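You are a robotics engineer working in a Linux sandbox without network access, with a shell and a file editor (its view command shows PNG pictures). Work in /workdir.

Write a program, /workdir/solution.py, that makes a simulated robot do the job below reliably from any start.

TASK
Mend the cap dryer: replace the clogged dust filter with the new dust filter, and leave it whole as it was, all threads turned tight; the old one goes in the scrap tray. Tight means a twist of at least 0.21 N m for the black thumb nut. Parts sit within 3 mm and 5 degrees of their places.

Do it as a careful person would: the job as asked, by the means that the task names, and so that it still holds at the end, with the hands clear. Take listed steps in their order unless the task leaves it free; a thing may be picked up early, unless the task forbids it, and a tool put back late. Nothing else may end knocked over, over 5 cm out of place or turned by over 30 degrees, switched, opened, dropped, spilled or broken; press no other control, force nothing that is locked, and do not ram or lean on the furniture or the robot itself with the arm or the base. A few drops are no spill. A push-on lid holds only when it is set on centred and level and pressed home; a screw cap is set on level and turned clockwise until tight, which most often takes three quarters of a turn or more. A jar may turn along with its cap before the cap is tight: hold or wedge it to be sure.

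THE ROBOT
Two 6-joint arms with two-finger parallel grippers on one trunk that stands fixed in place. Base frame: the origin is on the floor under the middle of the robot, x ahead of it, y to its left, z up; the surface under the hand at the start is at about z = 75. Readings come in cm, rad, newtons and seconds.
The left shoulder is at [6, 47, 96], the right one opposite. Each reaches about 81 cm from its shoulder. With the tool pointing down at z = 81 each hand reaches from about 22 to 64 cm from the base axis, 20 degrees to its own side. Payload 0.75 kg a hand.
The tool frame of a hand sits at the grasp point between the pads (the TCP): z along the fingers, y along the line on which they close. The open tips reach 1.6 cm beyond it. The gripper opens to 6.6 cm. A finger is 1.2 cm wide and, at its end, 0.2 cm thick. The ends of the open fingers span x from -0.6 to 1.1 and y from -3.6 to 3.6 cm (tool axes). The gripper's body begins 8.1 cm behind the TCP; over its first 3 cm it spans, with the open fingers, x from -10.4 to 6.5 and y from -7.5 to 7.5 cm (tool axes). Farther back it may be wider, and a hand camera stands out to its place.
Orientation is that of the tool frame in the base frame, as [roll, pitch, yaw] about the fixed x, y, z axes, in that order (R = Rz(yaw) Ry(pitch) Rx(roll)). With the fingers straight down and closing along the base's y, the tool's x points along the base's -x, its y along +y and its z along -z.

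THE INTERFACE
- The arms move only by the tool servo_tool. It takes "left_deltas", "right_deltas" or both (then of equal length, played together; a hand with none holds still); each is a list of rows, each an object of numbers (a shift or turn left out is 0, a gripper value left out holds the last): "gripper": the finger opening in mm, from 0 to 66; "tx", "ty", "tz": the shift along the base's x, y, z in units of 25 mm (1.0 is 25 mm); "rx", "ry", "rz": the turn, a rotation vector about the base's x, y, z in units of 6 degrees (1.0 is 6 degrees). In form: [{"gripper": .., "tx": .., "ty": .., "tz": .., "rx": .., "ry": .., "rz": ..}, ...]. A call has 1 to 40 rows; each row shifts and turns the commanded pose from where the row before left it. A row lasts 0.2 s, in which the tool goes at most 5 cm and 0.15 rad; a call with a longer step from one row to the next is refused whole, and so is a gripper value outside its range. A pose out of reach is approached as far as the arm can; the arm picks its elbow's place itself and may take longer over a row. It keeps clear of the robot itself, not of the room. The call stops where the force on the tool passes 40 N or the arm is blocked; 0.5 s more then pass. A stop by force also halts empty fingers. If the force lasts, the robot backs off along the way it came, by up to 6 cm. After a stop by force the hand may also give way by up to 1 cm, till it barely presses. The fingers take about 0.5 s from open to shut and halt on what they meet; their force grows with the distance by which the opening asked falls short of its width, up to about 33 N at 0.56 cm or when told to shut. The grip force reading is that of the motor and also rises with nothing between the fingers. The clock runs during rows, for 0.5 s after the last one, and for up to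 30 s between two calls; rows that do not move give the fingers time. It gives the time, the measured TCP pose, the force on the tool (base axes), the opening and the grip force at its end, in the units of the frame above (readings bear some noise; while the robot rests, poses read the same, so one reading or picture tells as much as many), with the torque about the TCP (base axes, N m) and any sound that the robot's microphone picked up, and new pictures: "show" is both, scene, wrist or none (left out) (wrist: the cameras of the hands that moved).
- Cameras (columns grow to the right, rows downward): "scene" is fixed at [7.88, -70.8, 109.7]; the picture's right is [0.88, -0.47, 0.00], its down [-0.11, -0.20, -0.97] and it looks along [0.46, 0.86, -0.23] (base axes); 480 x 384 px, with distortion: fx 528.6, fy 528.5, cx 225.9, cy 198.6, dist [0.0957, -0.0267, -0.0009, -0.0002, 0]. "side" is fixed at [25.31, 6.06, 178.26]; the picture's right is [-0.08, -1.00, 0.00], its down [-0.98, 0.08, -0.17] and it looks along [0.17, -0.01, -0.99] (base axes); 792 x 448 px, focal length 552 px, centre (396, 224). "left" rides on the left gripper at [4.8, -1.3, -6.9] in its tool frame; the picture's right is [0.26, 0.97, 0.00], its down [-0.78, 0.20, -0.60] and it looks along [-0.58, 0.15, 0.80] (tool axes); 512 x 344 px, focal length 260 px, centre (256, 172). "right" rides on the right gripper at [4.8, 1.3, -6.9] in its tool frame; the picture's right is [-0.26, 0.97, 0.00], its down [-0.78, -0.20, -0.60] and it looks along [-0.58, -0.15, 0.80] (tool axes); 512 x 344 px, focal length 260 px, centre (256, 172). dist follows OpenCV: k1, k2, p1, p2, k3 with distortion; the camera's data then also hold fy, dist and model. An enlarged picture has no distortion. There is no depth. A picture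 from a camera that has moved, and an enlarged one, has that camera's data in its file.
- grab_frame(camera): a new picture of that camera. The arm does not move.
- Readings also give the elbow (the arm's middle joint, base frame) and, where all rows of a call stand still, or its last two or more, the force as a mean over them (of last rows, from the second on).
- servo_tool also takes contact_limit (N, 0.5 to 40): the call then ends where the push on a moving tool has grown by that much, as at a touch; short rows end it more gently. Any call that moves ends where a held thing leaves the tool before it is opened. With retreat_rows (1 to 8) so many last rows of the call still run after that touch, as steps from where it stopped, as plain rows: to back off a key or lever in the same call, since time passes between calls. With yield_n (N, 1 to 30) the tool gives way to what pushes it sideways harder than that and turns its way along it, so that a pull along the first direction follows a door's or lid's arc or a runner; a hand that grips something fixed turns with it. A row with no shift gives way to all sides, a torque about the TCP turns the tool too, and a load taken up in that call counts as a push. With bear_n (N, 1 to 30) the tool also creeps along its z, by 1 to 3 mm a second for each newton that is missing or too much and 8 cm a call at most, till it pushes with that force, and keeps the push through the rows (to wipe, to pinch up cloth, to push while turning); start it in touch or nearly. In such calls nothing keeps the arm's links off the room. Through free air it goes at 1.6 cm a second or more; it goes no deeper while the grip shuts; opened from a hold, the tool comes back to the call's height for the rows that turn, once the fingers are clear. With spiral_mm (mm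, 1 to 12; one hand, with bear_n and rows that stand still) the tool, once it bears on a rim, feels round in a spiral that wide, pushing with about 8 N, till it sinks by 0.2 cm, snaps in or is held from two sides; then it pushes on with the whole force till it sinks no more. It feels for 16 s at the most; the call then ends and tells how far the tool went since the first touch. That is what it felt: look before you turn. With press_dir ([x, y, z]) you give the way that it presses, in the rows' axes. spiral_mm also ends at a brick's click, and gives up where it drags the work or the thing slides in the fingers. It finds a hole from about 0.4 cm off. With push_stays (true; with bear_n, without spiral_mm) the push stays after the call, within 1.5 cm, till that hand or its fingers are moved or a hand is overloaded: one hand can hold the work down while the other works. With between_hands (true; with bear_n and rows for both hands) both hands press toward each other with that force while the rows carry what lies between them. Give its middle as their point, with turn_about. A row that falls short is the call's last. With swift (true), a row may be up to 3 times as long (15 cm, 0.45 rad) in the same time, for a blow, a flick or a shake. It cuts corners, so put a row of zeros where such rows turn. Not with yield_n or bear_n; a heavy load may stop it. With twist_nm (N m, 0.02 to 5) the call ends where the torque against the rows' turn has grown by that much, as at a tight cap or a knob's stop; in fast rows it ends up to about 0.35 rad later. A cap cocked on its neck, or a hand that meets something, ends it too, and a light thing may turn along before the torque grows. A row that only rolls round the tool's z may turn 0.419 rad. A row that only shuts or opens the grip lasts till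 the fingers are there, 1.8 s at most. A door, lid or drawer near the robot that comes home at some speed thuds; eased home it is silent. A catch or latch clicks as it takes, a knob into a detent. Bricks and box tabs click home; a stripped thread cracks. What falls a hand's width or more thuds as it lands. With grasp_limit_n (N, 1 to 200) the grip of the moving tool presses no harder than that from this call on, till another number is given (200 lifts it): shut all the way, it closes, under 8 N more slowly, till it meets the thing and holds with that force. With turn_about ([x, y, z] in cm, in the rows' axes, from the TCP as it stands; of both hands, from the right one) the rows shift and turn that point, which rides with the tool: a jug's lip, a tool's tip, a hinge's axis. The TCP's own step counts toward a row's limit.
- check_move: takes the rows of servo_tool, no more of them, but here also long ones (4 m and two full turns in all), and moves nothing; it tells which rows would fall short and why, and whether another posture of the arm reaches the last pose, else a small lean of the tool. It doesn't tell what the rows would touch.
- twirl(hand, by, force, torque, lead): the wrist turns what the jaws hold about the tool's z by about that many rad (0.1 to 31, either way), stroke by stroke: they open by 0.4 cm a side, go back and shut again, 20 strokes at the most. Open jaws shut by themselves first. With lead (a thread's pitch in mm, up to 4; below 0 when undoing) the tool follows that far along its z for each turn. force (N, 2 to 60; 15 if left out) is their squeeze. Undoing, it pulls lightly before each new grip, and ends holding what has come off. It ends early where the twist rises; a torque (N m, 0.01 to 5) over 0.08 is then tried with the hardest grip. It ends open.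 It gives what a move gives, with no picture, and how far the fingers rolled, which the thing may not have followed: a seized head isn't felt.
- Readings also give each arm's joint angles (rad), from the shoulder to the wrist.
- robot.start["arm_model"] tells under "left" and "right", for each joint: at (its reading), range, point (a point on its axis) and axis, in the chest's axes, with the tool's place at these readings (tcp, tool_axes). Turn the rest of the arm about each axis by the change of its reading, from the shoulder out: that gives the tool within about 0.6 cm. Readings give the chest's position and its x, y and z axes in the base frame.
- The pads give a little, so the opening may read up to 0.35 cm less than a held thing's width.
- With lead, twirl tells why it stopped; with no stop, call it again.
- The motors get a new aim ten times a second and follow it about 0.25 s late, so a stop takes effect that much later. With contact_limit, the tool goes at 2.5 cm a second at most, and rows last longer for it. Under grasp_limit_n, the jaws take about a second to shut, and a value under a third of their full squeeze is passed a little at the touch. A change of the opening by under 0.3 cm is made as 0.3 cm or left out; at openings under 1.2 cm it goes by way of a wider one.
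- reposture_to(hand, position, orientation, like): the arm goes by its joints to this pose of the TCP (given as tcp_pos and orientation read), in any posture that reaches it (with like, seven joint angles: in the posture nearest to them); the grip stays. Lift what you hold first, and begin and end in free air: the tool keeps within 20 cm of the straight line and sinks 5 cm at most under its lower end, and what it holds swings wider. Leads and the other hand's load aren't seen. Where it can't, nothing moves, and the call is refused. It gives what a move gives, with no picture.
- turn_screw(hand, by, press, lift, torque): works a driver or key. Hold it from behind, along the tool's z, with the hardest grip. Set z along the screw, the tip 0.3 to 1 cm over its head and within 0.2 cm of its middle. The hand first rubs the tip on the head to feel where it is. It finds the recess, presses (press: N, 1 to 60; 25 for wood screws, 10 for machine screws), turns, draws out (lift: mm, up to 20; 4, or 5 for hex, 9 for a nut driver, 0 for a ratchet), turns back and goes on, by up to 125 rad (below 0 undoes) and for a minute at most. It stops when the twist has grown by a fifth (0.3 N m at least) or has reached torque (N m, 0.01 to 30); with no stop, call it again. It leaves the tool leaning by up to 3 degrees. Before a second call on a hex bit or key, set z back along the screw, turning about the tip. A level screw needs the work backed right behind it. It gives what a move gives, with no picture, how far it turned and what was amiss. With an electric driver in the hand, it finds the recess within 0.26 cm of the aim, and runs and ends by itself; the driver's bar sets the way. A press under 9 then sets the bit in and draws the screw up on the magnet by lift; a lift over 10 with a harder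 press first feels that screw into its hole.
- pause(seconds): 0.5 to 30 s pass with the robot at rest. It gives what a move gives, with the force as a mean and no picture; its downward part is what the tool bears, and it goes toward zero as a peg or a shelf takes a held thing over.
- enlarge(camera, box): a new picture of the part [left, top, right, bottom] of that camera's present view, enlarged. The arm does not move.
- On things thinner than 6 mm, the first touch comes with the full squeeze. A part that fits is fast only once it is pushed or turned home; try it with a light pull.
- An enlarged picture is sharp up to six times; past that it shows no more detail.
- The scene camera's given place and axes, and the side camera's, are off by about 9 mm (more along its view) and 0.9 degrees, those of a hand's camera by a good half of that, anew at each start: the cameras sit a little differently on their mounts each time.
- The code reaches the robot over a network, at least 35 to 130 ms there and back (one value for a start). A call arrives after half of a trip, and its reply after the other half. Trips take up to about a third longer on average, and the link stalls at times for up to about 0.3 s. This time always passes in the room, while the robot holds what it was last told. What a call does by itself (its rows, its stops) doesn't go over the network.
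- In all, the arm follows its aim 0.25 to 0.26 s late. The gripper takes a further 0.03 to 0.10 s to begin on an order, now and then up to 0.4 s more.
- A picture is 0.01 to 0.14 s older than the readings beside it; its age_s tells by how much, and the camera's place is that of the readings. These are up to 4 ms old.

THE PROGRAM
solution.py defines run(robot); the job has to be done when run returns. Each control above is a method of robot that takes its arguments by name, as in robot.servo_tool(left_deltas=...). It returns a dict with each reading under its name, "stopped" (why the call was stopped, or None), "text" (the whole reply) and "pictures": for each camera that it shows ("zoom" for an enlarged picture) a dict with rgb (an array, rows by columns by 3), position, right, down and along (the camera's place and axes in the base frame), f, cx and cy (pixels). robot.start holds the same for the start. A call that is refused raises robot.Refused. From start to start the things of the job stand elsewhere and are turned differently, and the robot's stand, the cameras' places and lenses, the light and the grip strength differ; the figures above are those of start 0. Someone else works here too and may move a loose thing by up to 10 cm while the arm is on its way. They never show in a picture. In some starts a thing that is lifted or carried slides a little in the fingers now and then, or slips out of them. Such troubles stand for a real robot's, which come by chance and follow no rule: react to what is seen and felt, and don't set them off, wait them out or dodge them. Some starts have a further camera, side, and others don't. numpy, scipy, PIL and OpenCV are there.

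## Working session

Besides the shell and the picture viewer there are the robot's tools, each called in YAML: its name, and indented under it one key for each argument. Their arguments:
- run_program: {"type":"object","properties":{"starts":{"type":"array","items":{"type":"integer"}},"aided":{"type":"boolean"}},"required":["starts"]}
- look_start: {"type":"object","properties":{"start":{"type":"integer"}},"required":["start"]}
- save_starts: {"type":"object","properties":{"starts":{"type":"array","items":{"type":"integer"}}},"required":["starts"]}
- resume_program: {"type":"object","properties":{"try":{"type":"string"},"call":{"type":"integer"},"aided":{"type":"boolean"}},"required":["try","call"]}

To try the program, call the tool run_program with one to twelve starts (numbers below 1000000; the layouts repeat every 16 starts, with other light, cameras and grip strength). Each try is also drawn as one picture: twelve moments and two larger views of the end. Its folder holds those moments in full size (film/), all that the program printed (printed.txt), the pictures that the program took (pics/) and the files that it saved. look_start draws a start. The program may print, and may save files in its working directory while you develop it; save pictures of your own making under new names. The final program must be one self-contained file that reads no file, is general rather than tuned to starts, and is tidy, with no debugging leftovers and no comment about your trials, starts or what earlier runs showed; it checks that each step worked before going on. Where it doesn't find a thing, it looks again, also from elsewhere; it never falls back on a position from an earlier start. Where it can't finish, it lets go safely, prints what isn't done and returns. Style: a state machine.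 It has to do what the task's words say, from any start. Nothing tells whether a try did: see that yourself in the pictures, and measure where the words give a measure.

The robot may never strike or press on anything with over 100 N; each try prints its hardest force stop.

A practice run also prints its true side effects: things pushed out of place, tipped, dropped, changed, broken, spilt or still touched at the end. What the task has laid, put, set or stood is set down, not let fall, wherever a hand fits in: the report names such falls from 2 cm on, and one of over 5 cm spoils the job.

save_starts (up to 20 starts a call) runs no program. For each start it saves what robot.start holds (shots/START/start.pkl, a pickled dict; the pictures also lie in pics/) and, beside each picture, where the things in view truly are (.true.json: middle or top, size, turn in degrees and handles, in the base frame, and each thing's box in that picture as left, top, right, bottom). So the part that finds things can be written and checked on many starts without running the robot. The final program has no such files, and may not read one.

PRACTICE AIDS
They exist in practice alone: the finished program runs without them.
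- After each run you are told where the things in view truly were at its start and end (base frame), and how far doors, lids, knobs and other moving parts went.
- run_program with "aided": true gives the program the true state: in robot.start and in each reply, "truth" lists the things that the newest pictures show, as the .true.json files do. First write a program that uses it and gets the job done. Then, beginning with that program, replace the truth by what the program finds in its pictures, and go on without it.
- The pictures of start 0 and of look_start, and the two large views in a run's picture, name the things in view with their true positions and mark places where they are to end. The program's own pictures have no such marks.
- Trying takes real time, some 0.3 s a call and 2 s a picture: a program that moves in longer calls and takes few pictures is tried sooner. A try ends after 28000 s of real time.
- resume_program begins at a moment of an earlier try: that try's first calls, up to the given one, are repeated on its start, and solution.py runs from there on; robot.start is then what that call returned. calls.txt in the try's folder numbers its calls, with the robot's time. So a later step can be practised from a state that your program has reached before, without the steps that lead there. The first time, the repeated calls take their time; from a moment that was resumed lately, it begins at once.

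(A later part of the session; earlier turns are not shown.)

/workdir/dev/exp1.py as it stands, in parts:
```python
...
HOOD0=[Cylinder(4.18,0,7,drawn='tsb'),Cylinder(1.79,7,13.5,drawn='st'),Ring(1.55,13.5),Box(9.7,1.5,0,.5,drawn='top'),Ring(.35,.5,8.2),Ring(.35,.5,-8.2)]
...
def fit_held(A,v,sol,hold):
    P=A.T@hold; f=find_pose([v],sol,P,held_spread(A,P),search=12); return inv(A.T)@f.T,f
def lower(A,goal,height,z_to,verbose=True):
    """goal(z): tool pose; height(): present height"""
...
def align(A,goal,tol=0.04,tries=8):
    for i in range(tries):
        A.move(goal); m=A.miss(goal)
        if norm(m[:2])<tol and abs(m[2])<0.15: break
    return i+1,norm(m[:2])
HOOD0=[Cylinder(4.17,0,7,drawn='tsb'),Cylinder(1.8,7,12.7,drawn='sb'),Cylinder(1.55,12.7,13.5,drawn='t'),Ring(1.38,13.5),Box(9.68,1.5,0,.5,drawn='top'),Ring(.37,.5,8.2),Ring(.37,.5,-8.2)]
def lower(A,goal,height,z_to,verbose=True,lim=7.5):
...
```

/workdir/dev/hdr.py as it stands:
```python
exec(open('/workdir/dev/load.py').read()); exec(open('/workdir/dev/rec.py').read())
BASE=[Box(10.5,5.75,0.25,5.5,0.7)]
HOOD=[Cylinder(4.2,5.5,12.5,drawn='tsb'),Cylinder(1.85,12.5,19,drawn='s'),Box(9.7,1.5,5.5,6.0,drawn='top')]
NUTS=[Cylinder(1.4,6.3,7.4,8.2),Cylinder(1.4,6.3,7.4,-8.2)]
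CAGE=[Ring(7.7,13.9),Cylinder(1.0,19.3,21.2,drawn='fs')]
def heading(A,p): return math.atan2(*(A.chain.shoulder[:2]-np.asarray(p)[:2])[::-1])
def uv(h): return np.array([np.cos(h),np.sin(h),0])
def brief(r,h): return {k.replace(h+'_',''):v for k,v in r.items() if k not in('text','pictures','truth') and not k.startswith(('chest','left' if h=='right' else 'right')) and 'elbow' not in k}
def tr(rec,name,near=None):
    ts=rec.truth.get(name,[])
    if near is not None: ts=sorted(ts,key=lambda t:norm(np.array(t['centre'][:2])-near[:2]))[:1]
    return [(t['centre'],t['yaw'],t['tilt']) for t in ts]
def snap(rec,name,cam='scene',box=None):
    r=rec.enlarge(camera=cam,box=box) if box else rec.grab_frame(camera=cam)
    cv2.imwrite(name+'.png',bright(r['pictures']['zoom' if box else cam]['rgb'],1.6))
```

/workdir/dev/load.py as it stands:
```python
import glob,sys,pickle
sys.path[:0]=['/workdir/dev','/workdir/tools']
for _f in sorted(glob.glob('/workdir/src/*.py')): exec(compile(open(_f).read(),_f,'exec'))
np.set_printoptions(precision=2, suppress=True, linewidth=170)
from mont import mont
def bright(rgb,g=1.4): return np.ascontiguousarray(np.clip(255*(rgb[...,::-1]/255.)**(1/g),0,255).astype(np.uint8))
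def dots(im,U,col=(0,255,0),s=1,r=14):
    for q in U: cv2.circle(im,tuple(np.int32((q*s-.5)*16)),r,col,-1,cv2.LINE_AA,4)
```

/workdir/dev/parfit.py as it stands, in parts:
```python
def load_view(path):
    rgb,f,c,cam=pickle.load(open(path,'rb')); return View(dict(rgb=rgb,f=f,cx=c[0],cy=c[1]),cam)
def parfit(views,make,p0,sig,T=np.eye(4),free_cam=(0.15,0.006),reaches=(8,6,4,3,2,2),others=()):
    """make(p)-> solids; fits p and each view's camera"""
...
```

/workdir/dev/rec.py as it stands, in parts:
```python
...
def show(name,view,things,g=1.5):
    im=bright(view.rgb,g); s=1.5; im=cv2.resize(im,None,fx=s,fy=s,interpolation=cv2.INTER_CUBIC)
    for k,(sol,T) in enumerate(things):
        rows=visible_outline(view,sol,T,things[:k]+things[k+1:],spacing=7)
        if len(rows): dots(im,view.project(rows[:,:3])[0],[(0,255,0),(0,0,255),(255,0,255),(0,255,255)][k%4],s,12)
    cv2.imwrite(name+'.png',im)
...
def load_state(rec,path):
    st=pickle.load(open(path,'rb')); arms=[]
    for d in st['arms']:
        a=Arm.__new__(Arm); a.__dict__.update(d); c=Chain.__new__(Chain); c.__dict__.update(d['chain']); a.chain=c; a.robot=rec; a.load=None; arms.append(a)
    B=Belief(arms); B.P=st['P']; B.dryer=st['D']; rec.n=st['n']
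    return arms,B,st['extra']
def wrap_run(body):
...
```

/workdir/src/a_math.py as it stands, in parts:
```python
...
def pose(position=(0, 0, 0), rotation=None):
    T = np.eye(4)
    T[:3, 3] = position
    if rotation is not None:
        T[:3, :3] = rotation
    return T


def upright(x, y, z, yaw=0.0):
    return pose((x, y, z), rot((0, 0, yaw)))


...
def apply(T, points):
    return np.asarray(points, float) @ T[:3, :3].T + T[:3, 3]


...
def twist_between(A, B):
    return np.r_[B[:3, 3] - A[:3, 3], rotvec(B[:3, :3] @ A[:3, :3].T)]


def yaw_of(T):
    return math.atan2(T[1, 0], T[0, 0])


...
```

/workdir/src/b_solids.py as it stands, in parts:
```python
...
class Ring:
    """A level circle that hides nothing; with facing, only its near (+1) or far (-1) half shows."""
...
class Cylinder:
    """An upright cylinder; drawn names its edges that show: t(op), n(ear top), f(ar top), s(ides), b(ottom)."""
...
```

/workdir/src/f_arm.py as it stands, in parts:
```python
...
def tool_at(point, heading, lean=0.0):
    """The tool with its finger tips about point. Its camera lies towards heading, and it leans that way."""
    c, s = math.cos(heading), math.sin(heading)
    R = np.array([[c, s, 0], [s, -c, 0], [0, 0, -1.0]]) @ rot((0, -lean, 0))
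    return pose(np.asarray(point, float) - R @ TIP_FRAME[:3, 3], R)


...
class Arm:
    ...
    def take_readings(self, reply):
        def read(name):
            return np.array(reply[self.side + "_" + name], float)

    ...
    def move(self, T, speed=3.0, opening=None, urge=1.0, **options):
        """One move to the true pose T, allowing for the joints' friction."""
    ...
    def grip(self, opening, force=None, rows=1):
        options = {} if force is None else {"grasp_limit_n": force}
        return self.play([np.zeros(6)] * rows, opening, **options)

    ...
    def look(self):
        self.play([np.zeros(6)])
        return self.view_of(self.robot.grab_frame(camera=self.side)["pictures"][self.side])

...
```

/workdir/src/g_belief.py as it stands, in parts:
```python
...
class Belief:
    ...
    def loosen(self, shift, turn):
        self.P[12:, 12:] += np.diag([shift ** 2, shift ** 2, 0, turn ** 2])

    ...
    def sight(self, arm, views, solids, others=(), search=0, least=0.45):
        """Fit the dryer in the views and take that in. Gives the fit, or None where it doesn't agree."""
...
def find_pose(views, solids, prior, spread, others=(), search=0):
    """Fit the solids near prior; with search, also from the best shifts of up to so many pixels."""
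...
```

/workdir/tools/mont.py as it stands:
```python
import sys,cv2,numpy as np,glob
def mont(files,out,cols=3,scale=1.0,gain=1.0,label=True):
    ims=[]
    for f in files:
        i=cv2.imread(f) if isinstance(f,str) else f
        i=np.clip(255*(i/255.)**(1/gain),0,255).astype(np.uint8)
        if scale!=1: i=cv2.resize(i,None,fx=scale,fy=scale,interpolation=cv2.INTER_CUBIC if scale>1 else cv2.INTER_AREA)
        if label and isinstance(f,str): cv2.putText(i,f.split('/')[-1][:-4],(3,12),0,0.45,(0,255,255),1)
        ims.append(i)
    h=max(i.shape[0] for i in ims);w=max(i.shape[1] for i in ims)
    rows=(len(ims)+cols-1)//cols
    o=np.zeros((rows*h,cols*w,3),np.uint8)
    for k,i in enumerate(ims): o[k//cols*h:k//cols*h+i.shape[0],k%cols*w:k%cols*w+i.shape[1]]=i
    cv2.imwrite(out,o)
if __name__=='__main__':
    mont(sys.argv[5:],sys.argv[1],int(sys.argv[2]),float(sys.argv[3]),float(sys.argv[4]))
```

```bash
cd /workdir && cat > /tmp/p.py <<'EOF'
exec(open('/workdir/dev/hdr.py').read())
log=pickle.load(open('runs/025_start4/log.pkl','rb'))
class R: pass
arms,B,_=load_state(R(),'runs/024_start4/state.pkl'); L=arms[0]
keys=set()
for n,k,r in log:
    keys|=set(r)
    L.take_readings(r); P=inv(B.dryer)@L.T
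    nut=[t['centre'] for t in r['truth'] if t['name']=='black thumb nut' and t['centre'][2]>80]
    print('%.0f'%r['t'],len(k.get('left_deltas',[])),'axis pt',apply(P,(0,0,1.5))+[8.2,0,0],'tau6 %.2f'%(L.moment@L.reading[:3,2]),L.opening,nut)
print(keys)
import re
print(set(l.split(':')[0] for n,k,r in log for l in r['text'].split('\n')))
EOF
python3 /tmp/p.py; grep -l -i "crack\|click\|thud" runs/*/printed.txt runs/*/log.txt
```

```text
1032 0 axis pt [0.08 0.02 7.17] tau6 0.10 2.51 [[34.5, 18.7, 83.1]]
1033 2 axis pt [0.1  0.   7.34] tau6 -0.06 2.51 [[34.4, 18.8, 83.3]]
1034 1 axis pt [ 0.1  -0.05  7.31] tau6 -0.05 3.8 [[34.5, 18.7, 83.1]]
1038 15 axis pt [-0.16 -0.08  7.1 ] tau6 -0.08 3.8 [[34.5, 18.7, 83.1]]
1049 36 axis pt [-0.08  0.14  7.09] tau6 -0.04 3.83 [[34.3, 18.8, 83.0]]
1050 1 axis pt [ 0.07 -0.02  7.06] tau6 0.02 3.83 [[34.3, 18.8, 83.0]]
1061 36 axis pt [ 0.05 -0.04  7.04] tau6 0.03 3.8 [[34.0, 19.0, 83.0]]
1062 1 axis pt [-0.06 -0.18  6.92] tau6 0.05 3.8 [[34.0, 19.0, 83.0]]
1074 36 axis pt [-0.08 -0.05  7.08] tau6 -0.01 3.8 [[34.0, 19.0, 82.9]]
1074 1 axis pt [-0.08 -0.04  7.08] tau6 -0.02 3.8 [[34.0, 19.0, 82.9]]
1087 36 axis pt [0.11 0.08 7.11] tau6 -0.06 3.86 [[34.0, 19.0, 82.9]]
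1088 1 axis pt [0.01 0.1  7.  ] tau6 -0.04 3.86 [[34.0, 19.0, 82.9]]
1100 36 axis pt [-0.03  0.02  7.02] tau6 -0.05 3.83 [[34.1, 19.0, 82.8]]
1100 1 axis pt [-0.01  0.01  7.02] tau6 0.03 3.83 [[34.1, 19.0, 82.8]]
1112 36 axis pt [0.14 0.13 6.93] tau6 -0.01 3.8 [[34.1, 19.0, 82.7]]
1113 1 axis pt [0.13 0.1  6.9 ] tau6 0.07 3.8 [[34.1, 19.0, 82.7]]
1126 36 axis pt [-0.02  0.04  6.78] tau6 -0.05 3.8 [[34.1, 19.0, 82.7]]
1127 1 axis pt [-0.01  0.03  6.77] tau6 0.06 3.8 [[34.1, 19.0, 82.7]]
1139 36 axis pt [-0.01 -0.06  6.82] tau6 -0.01 3.83 [[34.1, 19.1, 82.6]]
1140 1 axis pt [-0.05 -0.06  6.72] tau6 -0.04 3.83 [[34.1, 19.1, 82.6]]
1153 36 axis pt [-0.09 -0.05  6.71] tau6 0.04 3.76 [[34.1, 19.1, 82.6]]
1154 1 axis pt [-0.09 -0.05  6.71] tau6 0.03 3.76 [[34.1, 19.1, 82.6]]
1166 36 axis pt [-0.03  0.1   6.72] tau6 -0.03 3.8 [[34.2, 19.1, 82.5]]
1167 1 axis pt [ 0.13 -0.03  6.7 ] tau6 0.06 3.8 [[34.2, 19.1, 82.5]]
1175 36 axis pt [ 1.09 -1.27  6.87] tau6 0.01 0.79 [[34.3, 19.1, 82.5]]
1176 1 axis pt [ 0.85 -1.03  6.87] tau6 0.00 3.83 [[34.3, 19.1, 82.5]]
1179 12 axis pt [ 0.21 -0.09  6.78] tau6 -0.09 3.83 [[34.3, 19.1, 82.5]]
1180 1 axis pt [ 0.12 -0.05  6.77] tau6 -0.04 2.51 [[34.2, 19.1, 82.5]]
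1181 1 axis pt [ 0.13 -0.05  6.77] tau6 -0.22 2.51 [[34.2, 19.1, 82.5]]
1182 1 axis pt [ 0.14 -0.06  6.77] tau6 -0.25 2.51 [[34.2, 19.1, 82.5]]
1182 1 axis pt [ 0.15 -0.06  6.77] tau6 -0.27 2.51 [[34.2, 19.1, 82.5]]
1183 1 axis pt [ 0.15 -0.06  6.77] tau6 -0.40 2.51 [[34.2, 19.1, 82.5]]
1184 1 axis pt [ 0.16 -0.06  6.76] tau6 -0.41 2.51 [[34.2, 19.1, 82.5]]
1185 1 axis pt [ 0.17 -0.06  6.76] tau6 -0.44 2.51 [[34.2, 19.1, 82.5]]
1186 1 axis pt [ 0.17 -0.07  6.76] tau6 -0.45 2.51 [[34.2, 19.1, 82.5]]
1186 1 axis pt [ 0.18 -0.07  6.76] tau6 -0.41 2.51 [[34.2, 19.1, 82.5]]
1187 1 axis pt [ 0.2  -0.08  6.76] tau6 -0.50 2.51 [[34.2, 19.1, 82.5]]
1188 1 axis pt [ 0.21 -0.08  6.75] tau6 -0.42 2.51 [[34.2, 19.1, 82.5]]
1189 1 axis pt [ 0.22 -0.09  6.76] tau6 -0.40 2.51 [[34.2, 19.1, 82.5]]
1189 1 axis pt [ 0.24 -0.1   6.77] tau6 -0.50 2.51 [[34.2, 19.1, 82.5]]
1190 1 axis pt [ 0.25 -0.11  6.78] tau6 -0.47 2.51 [[34.2, 19.1, 82.5]]
1191 1 axis pt [ 0.3  -0.11  6.79] tau6 -0.48 2.51 [[34.2, 19.1, 82.5]]
1192 1 axis pt [ 0.4  -0.13  6.8 ] tau6 0.03 2.51 [[34.2, 19.1, 82.5]]
1192 1 axis pt [ 0.42 -0.14  6.8 ] tau6 -0.51 2.48 [[34.2, 19.1, 82.5]]
1193 1 axis pt [ 0.43 -0.15  6.8 ] tau6 -0.53 2.48 [[34.2, 19.1, 82.5]]
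1194 1 axis pt [ 0.43 -0.17  6.8 ] tau6 -0.57 2.48 [[34.2, 19.1, 82.5]]
1195 1 axis pt [ 0.45 -0.18  6.79] tau6 -0.65 2.48 [[34.2, 19.1, 82.5]]
1196 1 axis pt [ 0.45 -0.19  6.79] tau6 -0.69 2.48 [[34.2, 19.1, 82.5]]
1196 1 axis pt [ 0.57 -0.32  6.8 ] tau6 -0.17 2.34 [[34.3, 19.1, 82.5]]
1197 1 axis pt [ 0.61 -0.35  6.8 ] tau6 -0.15 2.28 [[34.3, 19.1, 82.5]]
1198 1 axis pt [ 0.66 -0.37  6.82] tau6 -0.20 2.24 [[34.3, 19.1, 82.5]]
1199 1 axis pt [ 0.69 -0.41  6.83] tau6 -0.18 2.21 [[34.3, 19.1, 82.5]]
1199 1 axis pt [ 0.73 -0.46  6.81] tau6 -0.23 2.18 [[34.3, 19.1, 82.5]]
1200 1 axis pt [ 0.77 -0.51  6.81] tau6 -0.25 2.18 [[34.3, 19.1, 82.5]]
1201 1 axis pt [ 0.78 -0.53  6.84] tau6 -0.29 2.15 [[34.3, 19.1, 82.5]]
1202 1 axis pt [ 0.81 -0.55  6.84] tau6 -0.43 2.15 [[34.3, 19.1, 82.5]]
{'the left tool went since the first touch', 'pictures', 'arm_model', 'right_orientation', 'right_joint angles', 'left_mean force', 'left_finger_force', 'left_contact_force', 'left_moment', 'right_contact_force', 'stopped in row 18 (left hand)', 'right_mean force', 'right_finger_force', 'right_moment', 'stopped in row 2 (left hand)', 'left_joint angles', 'left_tcp_pos', 'chest axes', 'left_elbow', 'left_gripper_width', 'truth', 'stopped', 't', 'chest position', 'left_orientation', 'stops so far', 'text', 'right_elbow', "left joints allow a turn about the tool's z of", 'right_tcp_pos', 'right_gripper_width'}
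{'the left tool went since the first touch', 'right_orientation', 'right_joint angles', 'left_mean force', 'left_finger_force', 'left_contact_force', 'left_moment', 'right_contact_force', 'stopped in row 18 (left hand)', 'right_mean force', 'right_finger_force', 'right_moment', 'stopped in row 2 (left hand)', 'left_joint angles', 'left_tcp_pos', 'chest axes', 'left_elbow', 'left_gripper_width', 't', 'chest position', 'left_orientation', 'stops so far', 'right_elbow', "left joints allow a turn about the tool's z of", 'right_tcp_pos', 'right_gripper_width'}
```

```bash
cd /workdir && cat > solution.py <<'EOF'
exec(open('/workdir/dev/exp1.py').read())
STUDS=[Cylinder(.3,5.5,7.0,x,'st') for x in(8.2,-8.2)]
CG=[Ring(7.7,.5),Cylinder(1.0,5.9,7.8,drawn='ts'),Ring(2.1,5.9)]
def body(rec):
    arms,B,hold=load_state(rec,'/workdir/runs/025_start4/state.pkl'); L,R=arms
    def D(z,dx=0,dy=0,dt=0): return B.dryer@upright(dx,dy,z,dt)
    c=B.dryer[:3,3]
    L.move(pose(L.T[:3,3]+2*UP,L.T[:3,:3]),.5); L.move(pose(L.T[:3,3]+18*UP,L.T[:3,:3]))
    C=upright(44.6,31.9,c[2]); hd=heading(L,C[:3,3])
    def keep(tag,v,T): pickle.dump((v.rgb,v.f,v.centre,inv(T)@v.camera),open(f'{tag}.pkl','wb'))
    L.move(tool_at(apply(C,(0,0,24)),hd,0),opening=4)
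    for k,(p,ln) in enumerate([((0,0,18),-.4),((-9,3,11),.5),((0,0,12),0),((0,0,8.8),0)]):
        L.move(tool_at(apply(C,p),hd,ln)); v=L.look(); f=find_pose([v],CG,C,np.diag([1,1,.05,.01,.01,.001])**2,search=20); C=upright(*f.T[:3,3]); print(f.share,f.count,C[:3,3],tr(rec,'dome cage')); show(f'c{k}',v,[(CG,C)]); keep(f'c{k}',v,C)
    L.move(tool_at(apply(C,(0,0,6.6)),hd,0),.5); print(align(L,tool_at(apply(C,(0,0,6.4)),hd,0),.1,3)); L.grip(0,40); print(L.opening); hold=inv(L.T)@C
    L.move(C@pose((0,0,20))@inv(hold))
    B.loosen(.4,.03)
    for k,(dx,dy) in enumerate([(0,0),(.3,0),(0,-.3),(0,0)]):
        L.move(D(20.5)@upright(0,0,0,-yaw_of(B.dryer))@inv(hold))
        v=L.look(); h0=hold; hold,f=fit_held(L,v,CG,hold); print('held %.2f %d'%(f.share,f.count),fmt(twist_between(h0,hold)))
        M=BASE+[Cylinder(4.17,5.5,12.5,drawn='t')]
        f=B.sight(L,[v],M,[(HOOD0[1:],D(5.5)),(CG,L.T@hold)],search=15,least=.3); print('  dryer',f and (round(f.share,2),f.count),B.dryer[:3,3],np.degrees(yaw_of(B.dryer)).round(2))
        show(f't{k}',v,[(BASE,B.dryer),(CG,L.T@hold),(HOOD0,D(5.5))]); keep(f't{k}',v,L.T@hold)
        height=lambda:(inv(B.dryer)@L.T@hold)[2,3]
        goal=lambda z:D(z,dx,dy)@upright(0,0,0,-yaw_of(B.dryer))@inv(hold)
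        L.move(goal(18.6),.6); print(align(L,goal(18.2),.1,3))
        lower(L,goal,height,10,k==0 or True); print('RESULT',height(),tr(rec,'dome cage'),tr(rec,'air hood'))
        if k<3: L.move(L.T,urge=0); L.move(goal(19),.5)
    L.move(L.T,urge=0); L.grip(4); L.move(pose(L.T[:3,3]+6*UP,L.T[:3,:3]),1); v=L.look(); show('e',v,[(BASE,B.dryer),(CG,D(13.4))]); print(tr(rec,'dome cage'))
run=wrap_run(body)
EOF
```

```text
(no output)
```

resume_program:
  try: "025_start4"
  call: 782
  aided: true

```text
start 4: the program ran to its end; ended at 1324 s after 163 calls; force stops 0; side effects: none; picture: runs/026_start4/film.png
truly, at the start (base frame, cm): dryer base middle [34.0, 10.4, 81.5], turned -103.0 degrees; dust filter middle [29.4, 32.5, 77.0], turned 156.0 degrees; air hood middle [34.0, 10.4, 88.0], turned -103.0 degrees; dome cage middle [34.0, 10.4, 93.1], turned -103.0 degrees; black thumb nut middle [35.9, 18.4, 82.5], turned -103.0 degrees; black thumb nut middle [32.2, 2.4, 82.5], turned -103.0 degrees; dryer scrap top [46.4, -11.9, 76.2], turned -90.0 degrees; cap dryer board middle [36.6, 12.6, 75.4], turned -90.0 degrees; scrap tray middle [46.4, -11.9, 77.0], turned -90.0 degrees; cap dryer leaflet middle [70.8, 7.0, 88.3], turned -91.0 degrees; box lid middle [51.3, 60.8, 85.0], turned -88.0 degrees
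truly, at the end (base frame, cm): dryer base middle [33.3, 10.9, 81.5], turned -97.0 degrees; dust filter middle [29.7, 32.3, 77.0], turned 156.0 degrees; filter guard middle [33.3, 11.0, 86.6], turned -87.0 degrees; air hood middle [33.4, 10.8, 88.0], turned -97.0 degrees; dome cage middle [33.4, 10.7, 93.1], turned -11.0 degrees; black thumb nut middle [34.3, 19.1, 82.5], turned -129.0 degrees; black thumb nut middle [36.0, -17.1, 76.5], turned -96.0 degrees; dryer scrap top [46.5, -12.2, 76.2], turned -91.0 degrees; cap dryer board middle [36.8, 12.4, 75.4], turned -91.0 degrees; cap brush middle [45.9, -32.8, 76.6], turned -62.0 degrees; scrap tray middle [46.5, -12.2, 77.0], turned -91.0 degrees; lint roller roll middle [47.2, -50.7, 77.6], turned to 0.0 degrees (shut 0.0, open 360.0); cap dryer leaflet middle [70.8, 7.0, 88.3], turned -91.0 degrees; lint roller middle [46.5, -55.8, 77.6], turned 82.0 degrees
truly, parts that move: lint roller roll turns from 0 (shut) to 360 (open) degrees: 0 at the start, 0 to 0 on the way, 0 at the end
```

```bash
cd /workdir && cat runs/026_start4/log.txt | awk '/step/{printf "%s/%s ", $4, $NF; next} {print}';  rm -f v/m.png; python3 tools/mont.py v/m.png 2 1 1 runs/026_start4/{c0,c1,c2,c3,t0,e}.png
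```

```text
0.8278688524590164 101 [44.9  31.87 75.72] [([45.1, 32.1, 79.7], -11.0, 0)]
0.6147540983606558 75 [44.85 31.72 75.71] [([45.1, 32.1, 79.7], -11.0, 0)]
0.640625 82 [44.86 31.81 75.77] [([45.1, 32.1, 79.7], -11.0, 0)]
0.6592592592592592 89 [44.84 31.79 75.79] [([45.1, 32.1, 79.7], -11.0, 0)]
(1, 0.09600917530022286)
2.01
held 0.53 64 [-0.03  0.08 -0.01] [-0.3 -0.9 -0. ]
  dryer (0.45, 29) [33.02 10.47 75.72] -96.66
(3, 0.06936496541875642)
18.06/-0.8] 17.84/-0.5] 17.84/] 17.72/3.3] 17.70/1.8] 17.48/2.8] 17.40/2.4] 17.39/3.9] 17.19/2.9] 17.09/3.6] 17.04/2.8] 16.71/2.8] 16.64/-1.5] 16.59/3.5] 16.40/3.2] 16.28/1.6] 16.12/3.7] 16.04/3.2] 15.70/2.5] 15.65/3.7] 15.49/] 15.46/1.4] 15.37/3.5] 15.29/1.1] 15.20/4.2] 15.15/1.2] 15.13/3.7] 14.91/2.6] 14.61/2.5] 14.47/2.7] RESULT 14.467291462425436 [([33.4, 10.8, 94.0], -11.0, 1)] [([33.4, 10.8, 88.0], -97.0, 0)]
held 0.66 80 [0.03 0.02 0.01] [0.5 0.1 0. ]
  dryer (0.41, 27) [33.01 10.45 75.72] -96.55
(3, 0.11969501169176136)
18.05/] 17.97/3.1] 17.96/1.3] 17.73/4.4] 17.69/] 17.52/4.1] 17.46/3.4] 17.11/3.1] 16.98/3.5] 16.88/3.4] 16.68/3.5] 16.63/4.6] 16.50/3.1] 16.48/2.8] 16.36/3.2] 16.23/] 16.06/2.1] 15.88/2.6] 15.73/3.5] 15.41/2.7] 15.17/0.9] 15.15/8.1] RESULT 15.148180554063808 [([33.3, 10.5, 94.7], -11.0, 1)] [([33.4, 10.8, 88.0], -97.0, 0)]
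held 0.65 79 [-0.   -0.   -0.01] [-0. -0. -0.]
  dryer (0.49, 31) [33.01 10.43 75.72] -96.54
(3, 0.10636688302615024)
18.32/-2.1] 18.34/] 18.34/0.3] 18.31/1.6] 18.11/1.7] 18.10/] 18.05/4.2] 18.00/3.3] 17.82/4.1] 17.71/-0.4] 17.73/-3.9] 17.73/1.1] 17.70/3.3] 17.44/2.4] 17.43/1.5] 17.42/2.8] 17.39/2.7] 17.23/] 17.19/-2.9] 17.06/3.5] 17.06/-5.6] 17.07/] 17.09/-0.4] 17.10/1.4] 17.02/2.1] 16.76/2.9] 16.75/1.4] 16.75/-0.6] 16.75/1.2] 16.69/3.2] RESULT 16.694361398366798 [([33.1, 10.7, 96.2], -12.0, 1)] [([33.4, 10.8, 88.0], -97.0, 0)]
held 0.68 81 [ 0.   -0.01  0.01] [0. 0. 0.]
  dryer (0.43, 28) [33.01 10.42 75.72] -96.52
(2, 0.08160544088003198)
17.87/] 17.74/3.3] 17.47/3.8] 17.33/4.1] 17.00/3.3] 16.89/3.8] 16.64/3.5] 16.46/3.6] 16.28/4.4] 15.97/3.2] 15.71/3.2] 15.54/2.1] 15.31/2.9] 15.10/3.5] 15.00/3.1] 14.72/3.3] 14.54/4.2] 14.43/3.7] 14.25/3.4] 14.11/2.7] 13.96/2.9] 13.88/3.9] 13.76/2.6] 13.54/7.8] RESULT 13.54158581413759 [([33.4, 10.7, 93.1], -11.0, 1)] [([33.4, 10.8, 88.0], -97.0, 0)]
[([33.4, 10.7, 93.1], -11.0, 0)]
```

View /workdir/v/m.png

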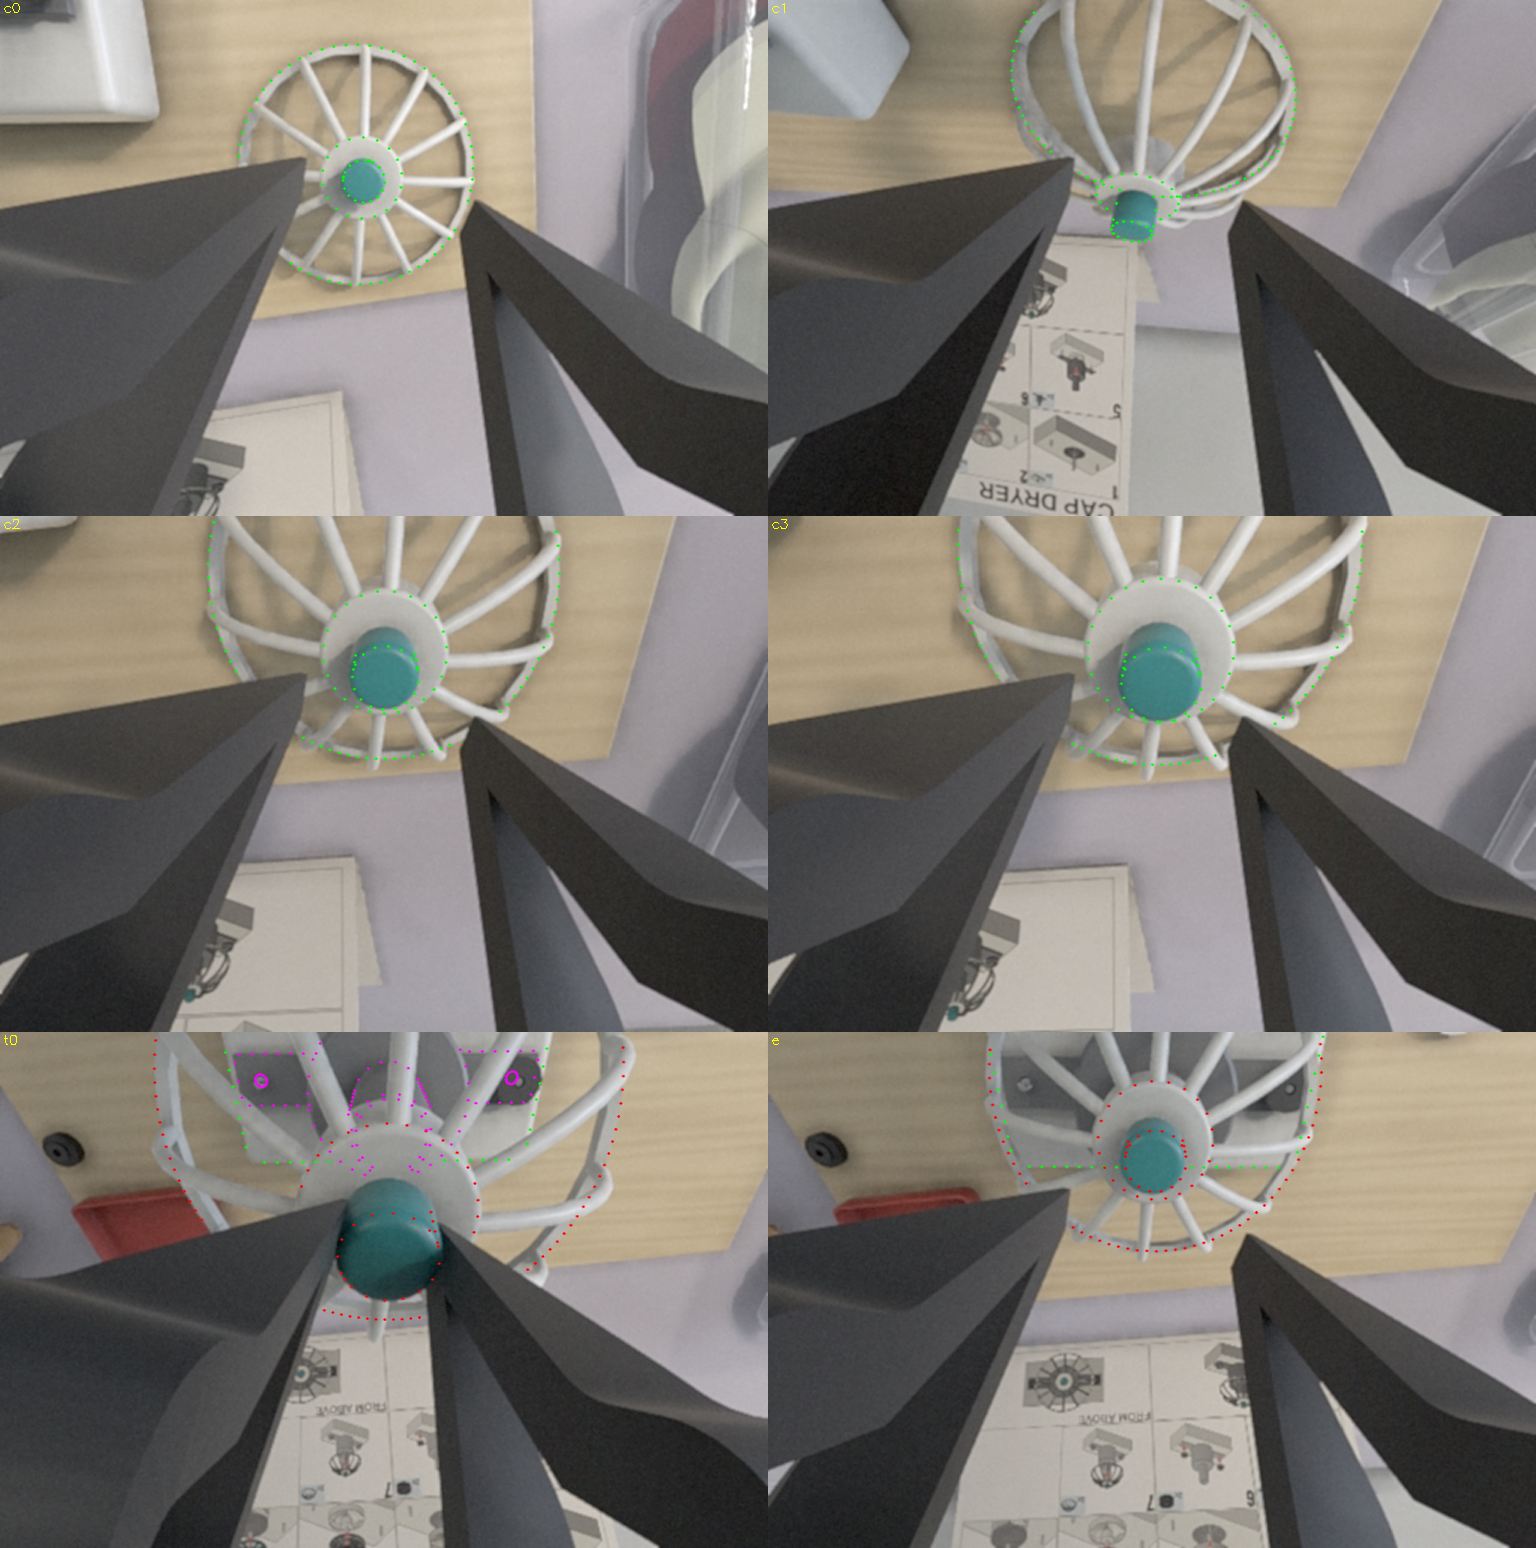

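```bash
cd /workdir && cat > /tmp/p.py <<'EOF'
exec(open('/workdir/dev/hdr.py').read()); exec(open('/workdir/dev/parfit.py').read())
vs=[load_view(f'/workdir/runs/026_start4/{n}.pkl') for n in('c0','c1','c2','c3')]
mk=lambda p:[Ring(p['r'],p['h']),Ring(p['ri'],p['h']),Cylinder(p['rk'],p['zh'],p['zk'],drawn='sb'),Ring(p['rt'],7.8),Ring(p['rh'],p['zh'])]
p=parfit(vs,mk,dict(r=7.7,ri=7.25,h=.5,rk=1,zk=7.7,rt=.95,rh=2.1,zh=5.9),{'*':.1,'zk':.001},reaches=(5,4,3,2,2))
for k in(0,2): show('/workdir/v/a%d'%k,vs[k],[(mk(p),np.eye(4))],1.2)
st=pickle.load(open('shots/4/start.pkl','rb'))
for k,v in st['arm_model']['left'].items(): print(k,v)
vs=[load_view(f'/workdir/runs/022_start4/t{n}.pkl') for n in(0,3)]
mk=lambda p:[Cylinder(p['r'],p['b'],1.4,drawn='b'),Ring(p['rt'],1.4),Ring(p['h'],1.4)]
p=parfit(vs,mk,dict(r=1.385,rt=1.37,b=.35,h=.33),{'*':.1},free_cam=(.01,.001),reaches=(3,2,2))
EOF
python3 /tmp/p.py; rm -f v/m.png; python3 tools/mont.py v/m.png 4 0.6 1.2 shots/{0..15}/pics/000_side.png
```

```text
r=7.676(17) ri=7.183(18) h=0.623(42) rk=1.038(10) zk=7.700(1) rt=1.016(16) rh=2.178(11) zh=5.988(38) share 0.68
at [0.69412, 0.06981, 0.0, 1.59855, 0.00209, 1.48894, 0.69045]
range [[-3.05433, 3.05433], [-1.81514, 1.22173], [0.0, 0.0], [0.03491, 3.10669], [-3.05433, 3.05433], [-1.8326, 2.19911], [-3.05433, 3.05433]]
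point [[6.0, 47.0, -4.8], [6.0, 47.0, 0.0], [6.0, 47.0, 0.0], [12.18, 41.86, 29.51], [27.48, 29.13, 27.56], [35.12, 22.76, 26.59], [34.98, 22.85, 16.11]]
axis [[0.0, 0.0, -1.0], [0.6397, 0.7686, 0.0], [0.0, 0.0, 0.0], [0.6397, 0.7686, 0.0], [-0.765, 0.6367, 0.0975], [0.6396, 0.7687, -0.002], [0.0134, -0.0086, 0.9999]]
slides [False, False, False, False, False, False, False]
tcp [34.86, 22.93, 6.61]
tool_axes [[-0.9999, 0.0026, 0.0127], [0.0027, 1.0, 0.0085], [-0.0126, 0.0086, -0.9999]]
r=1.388(14) rt=1.387(5) b=0.359(66) h=0.329(8) share 0.87
```

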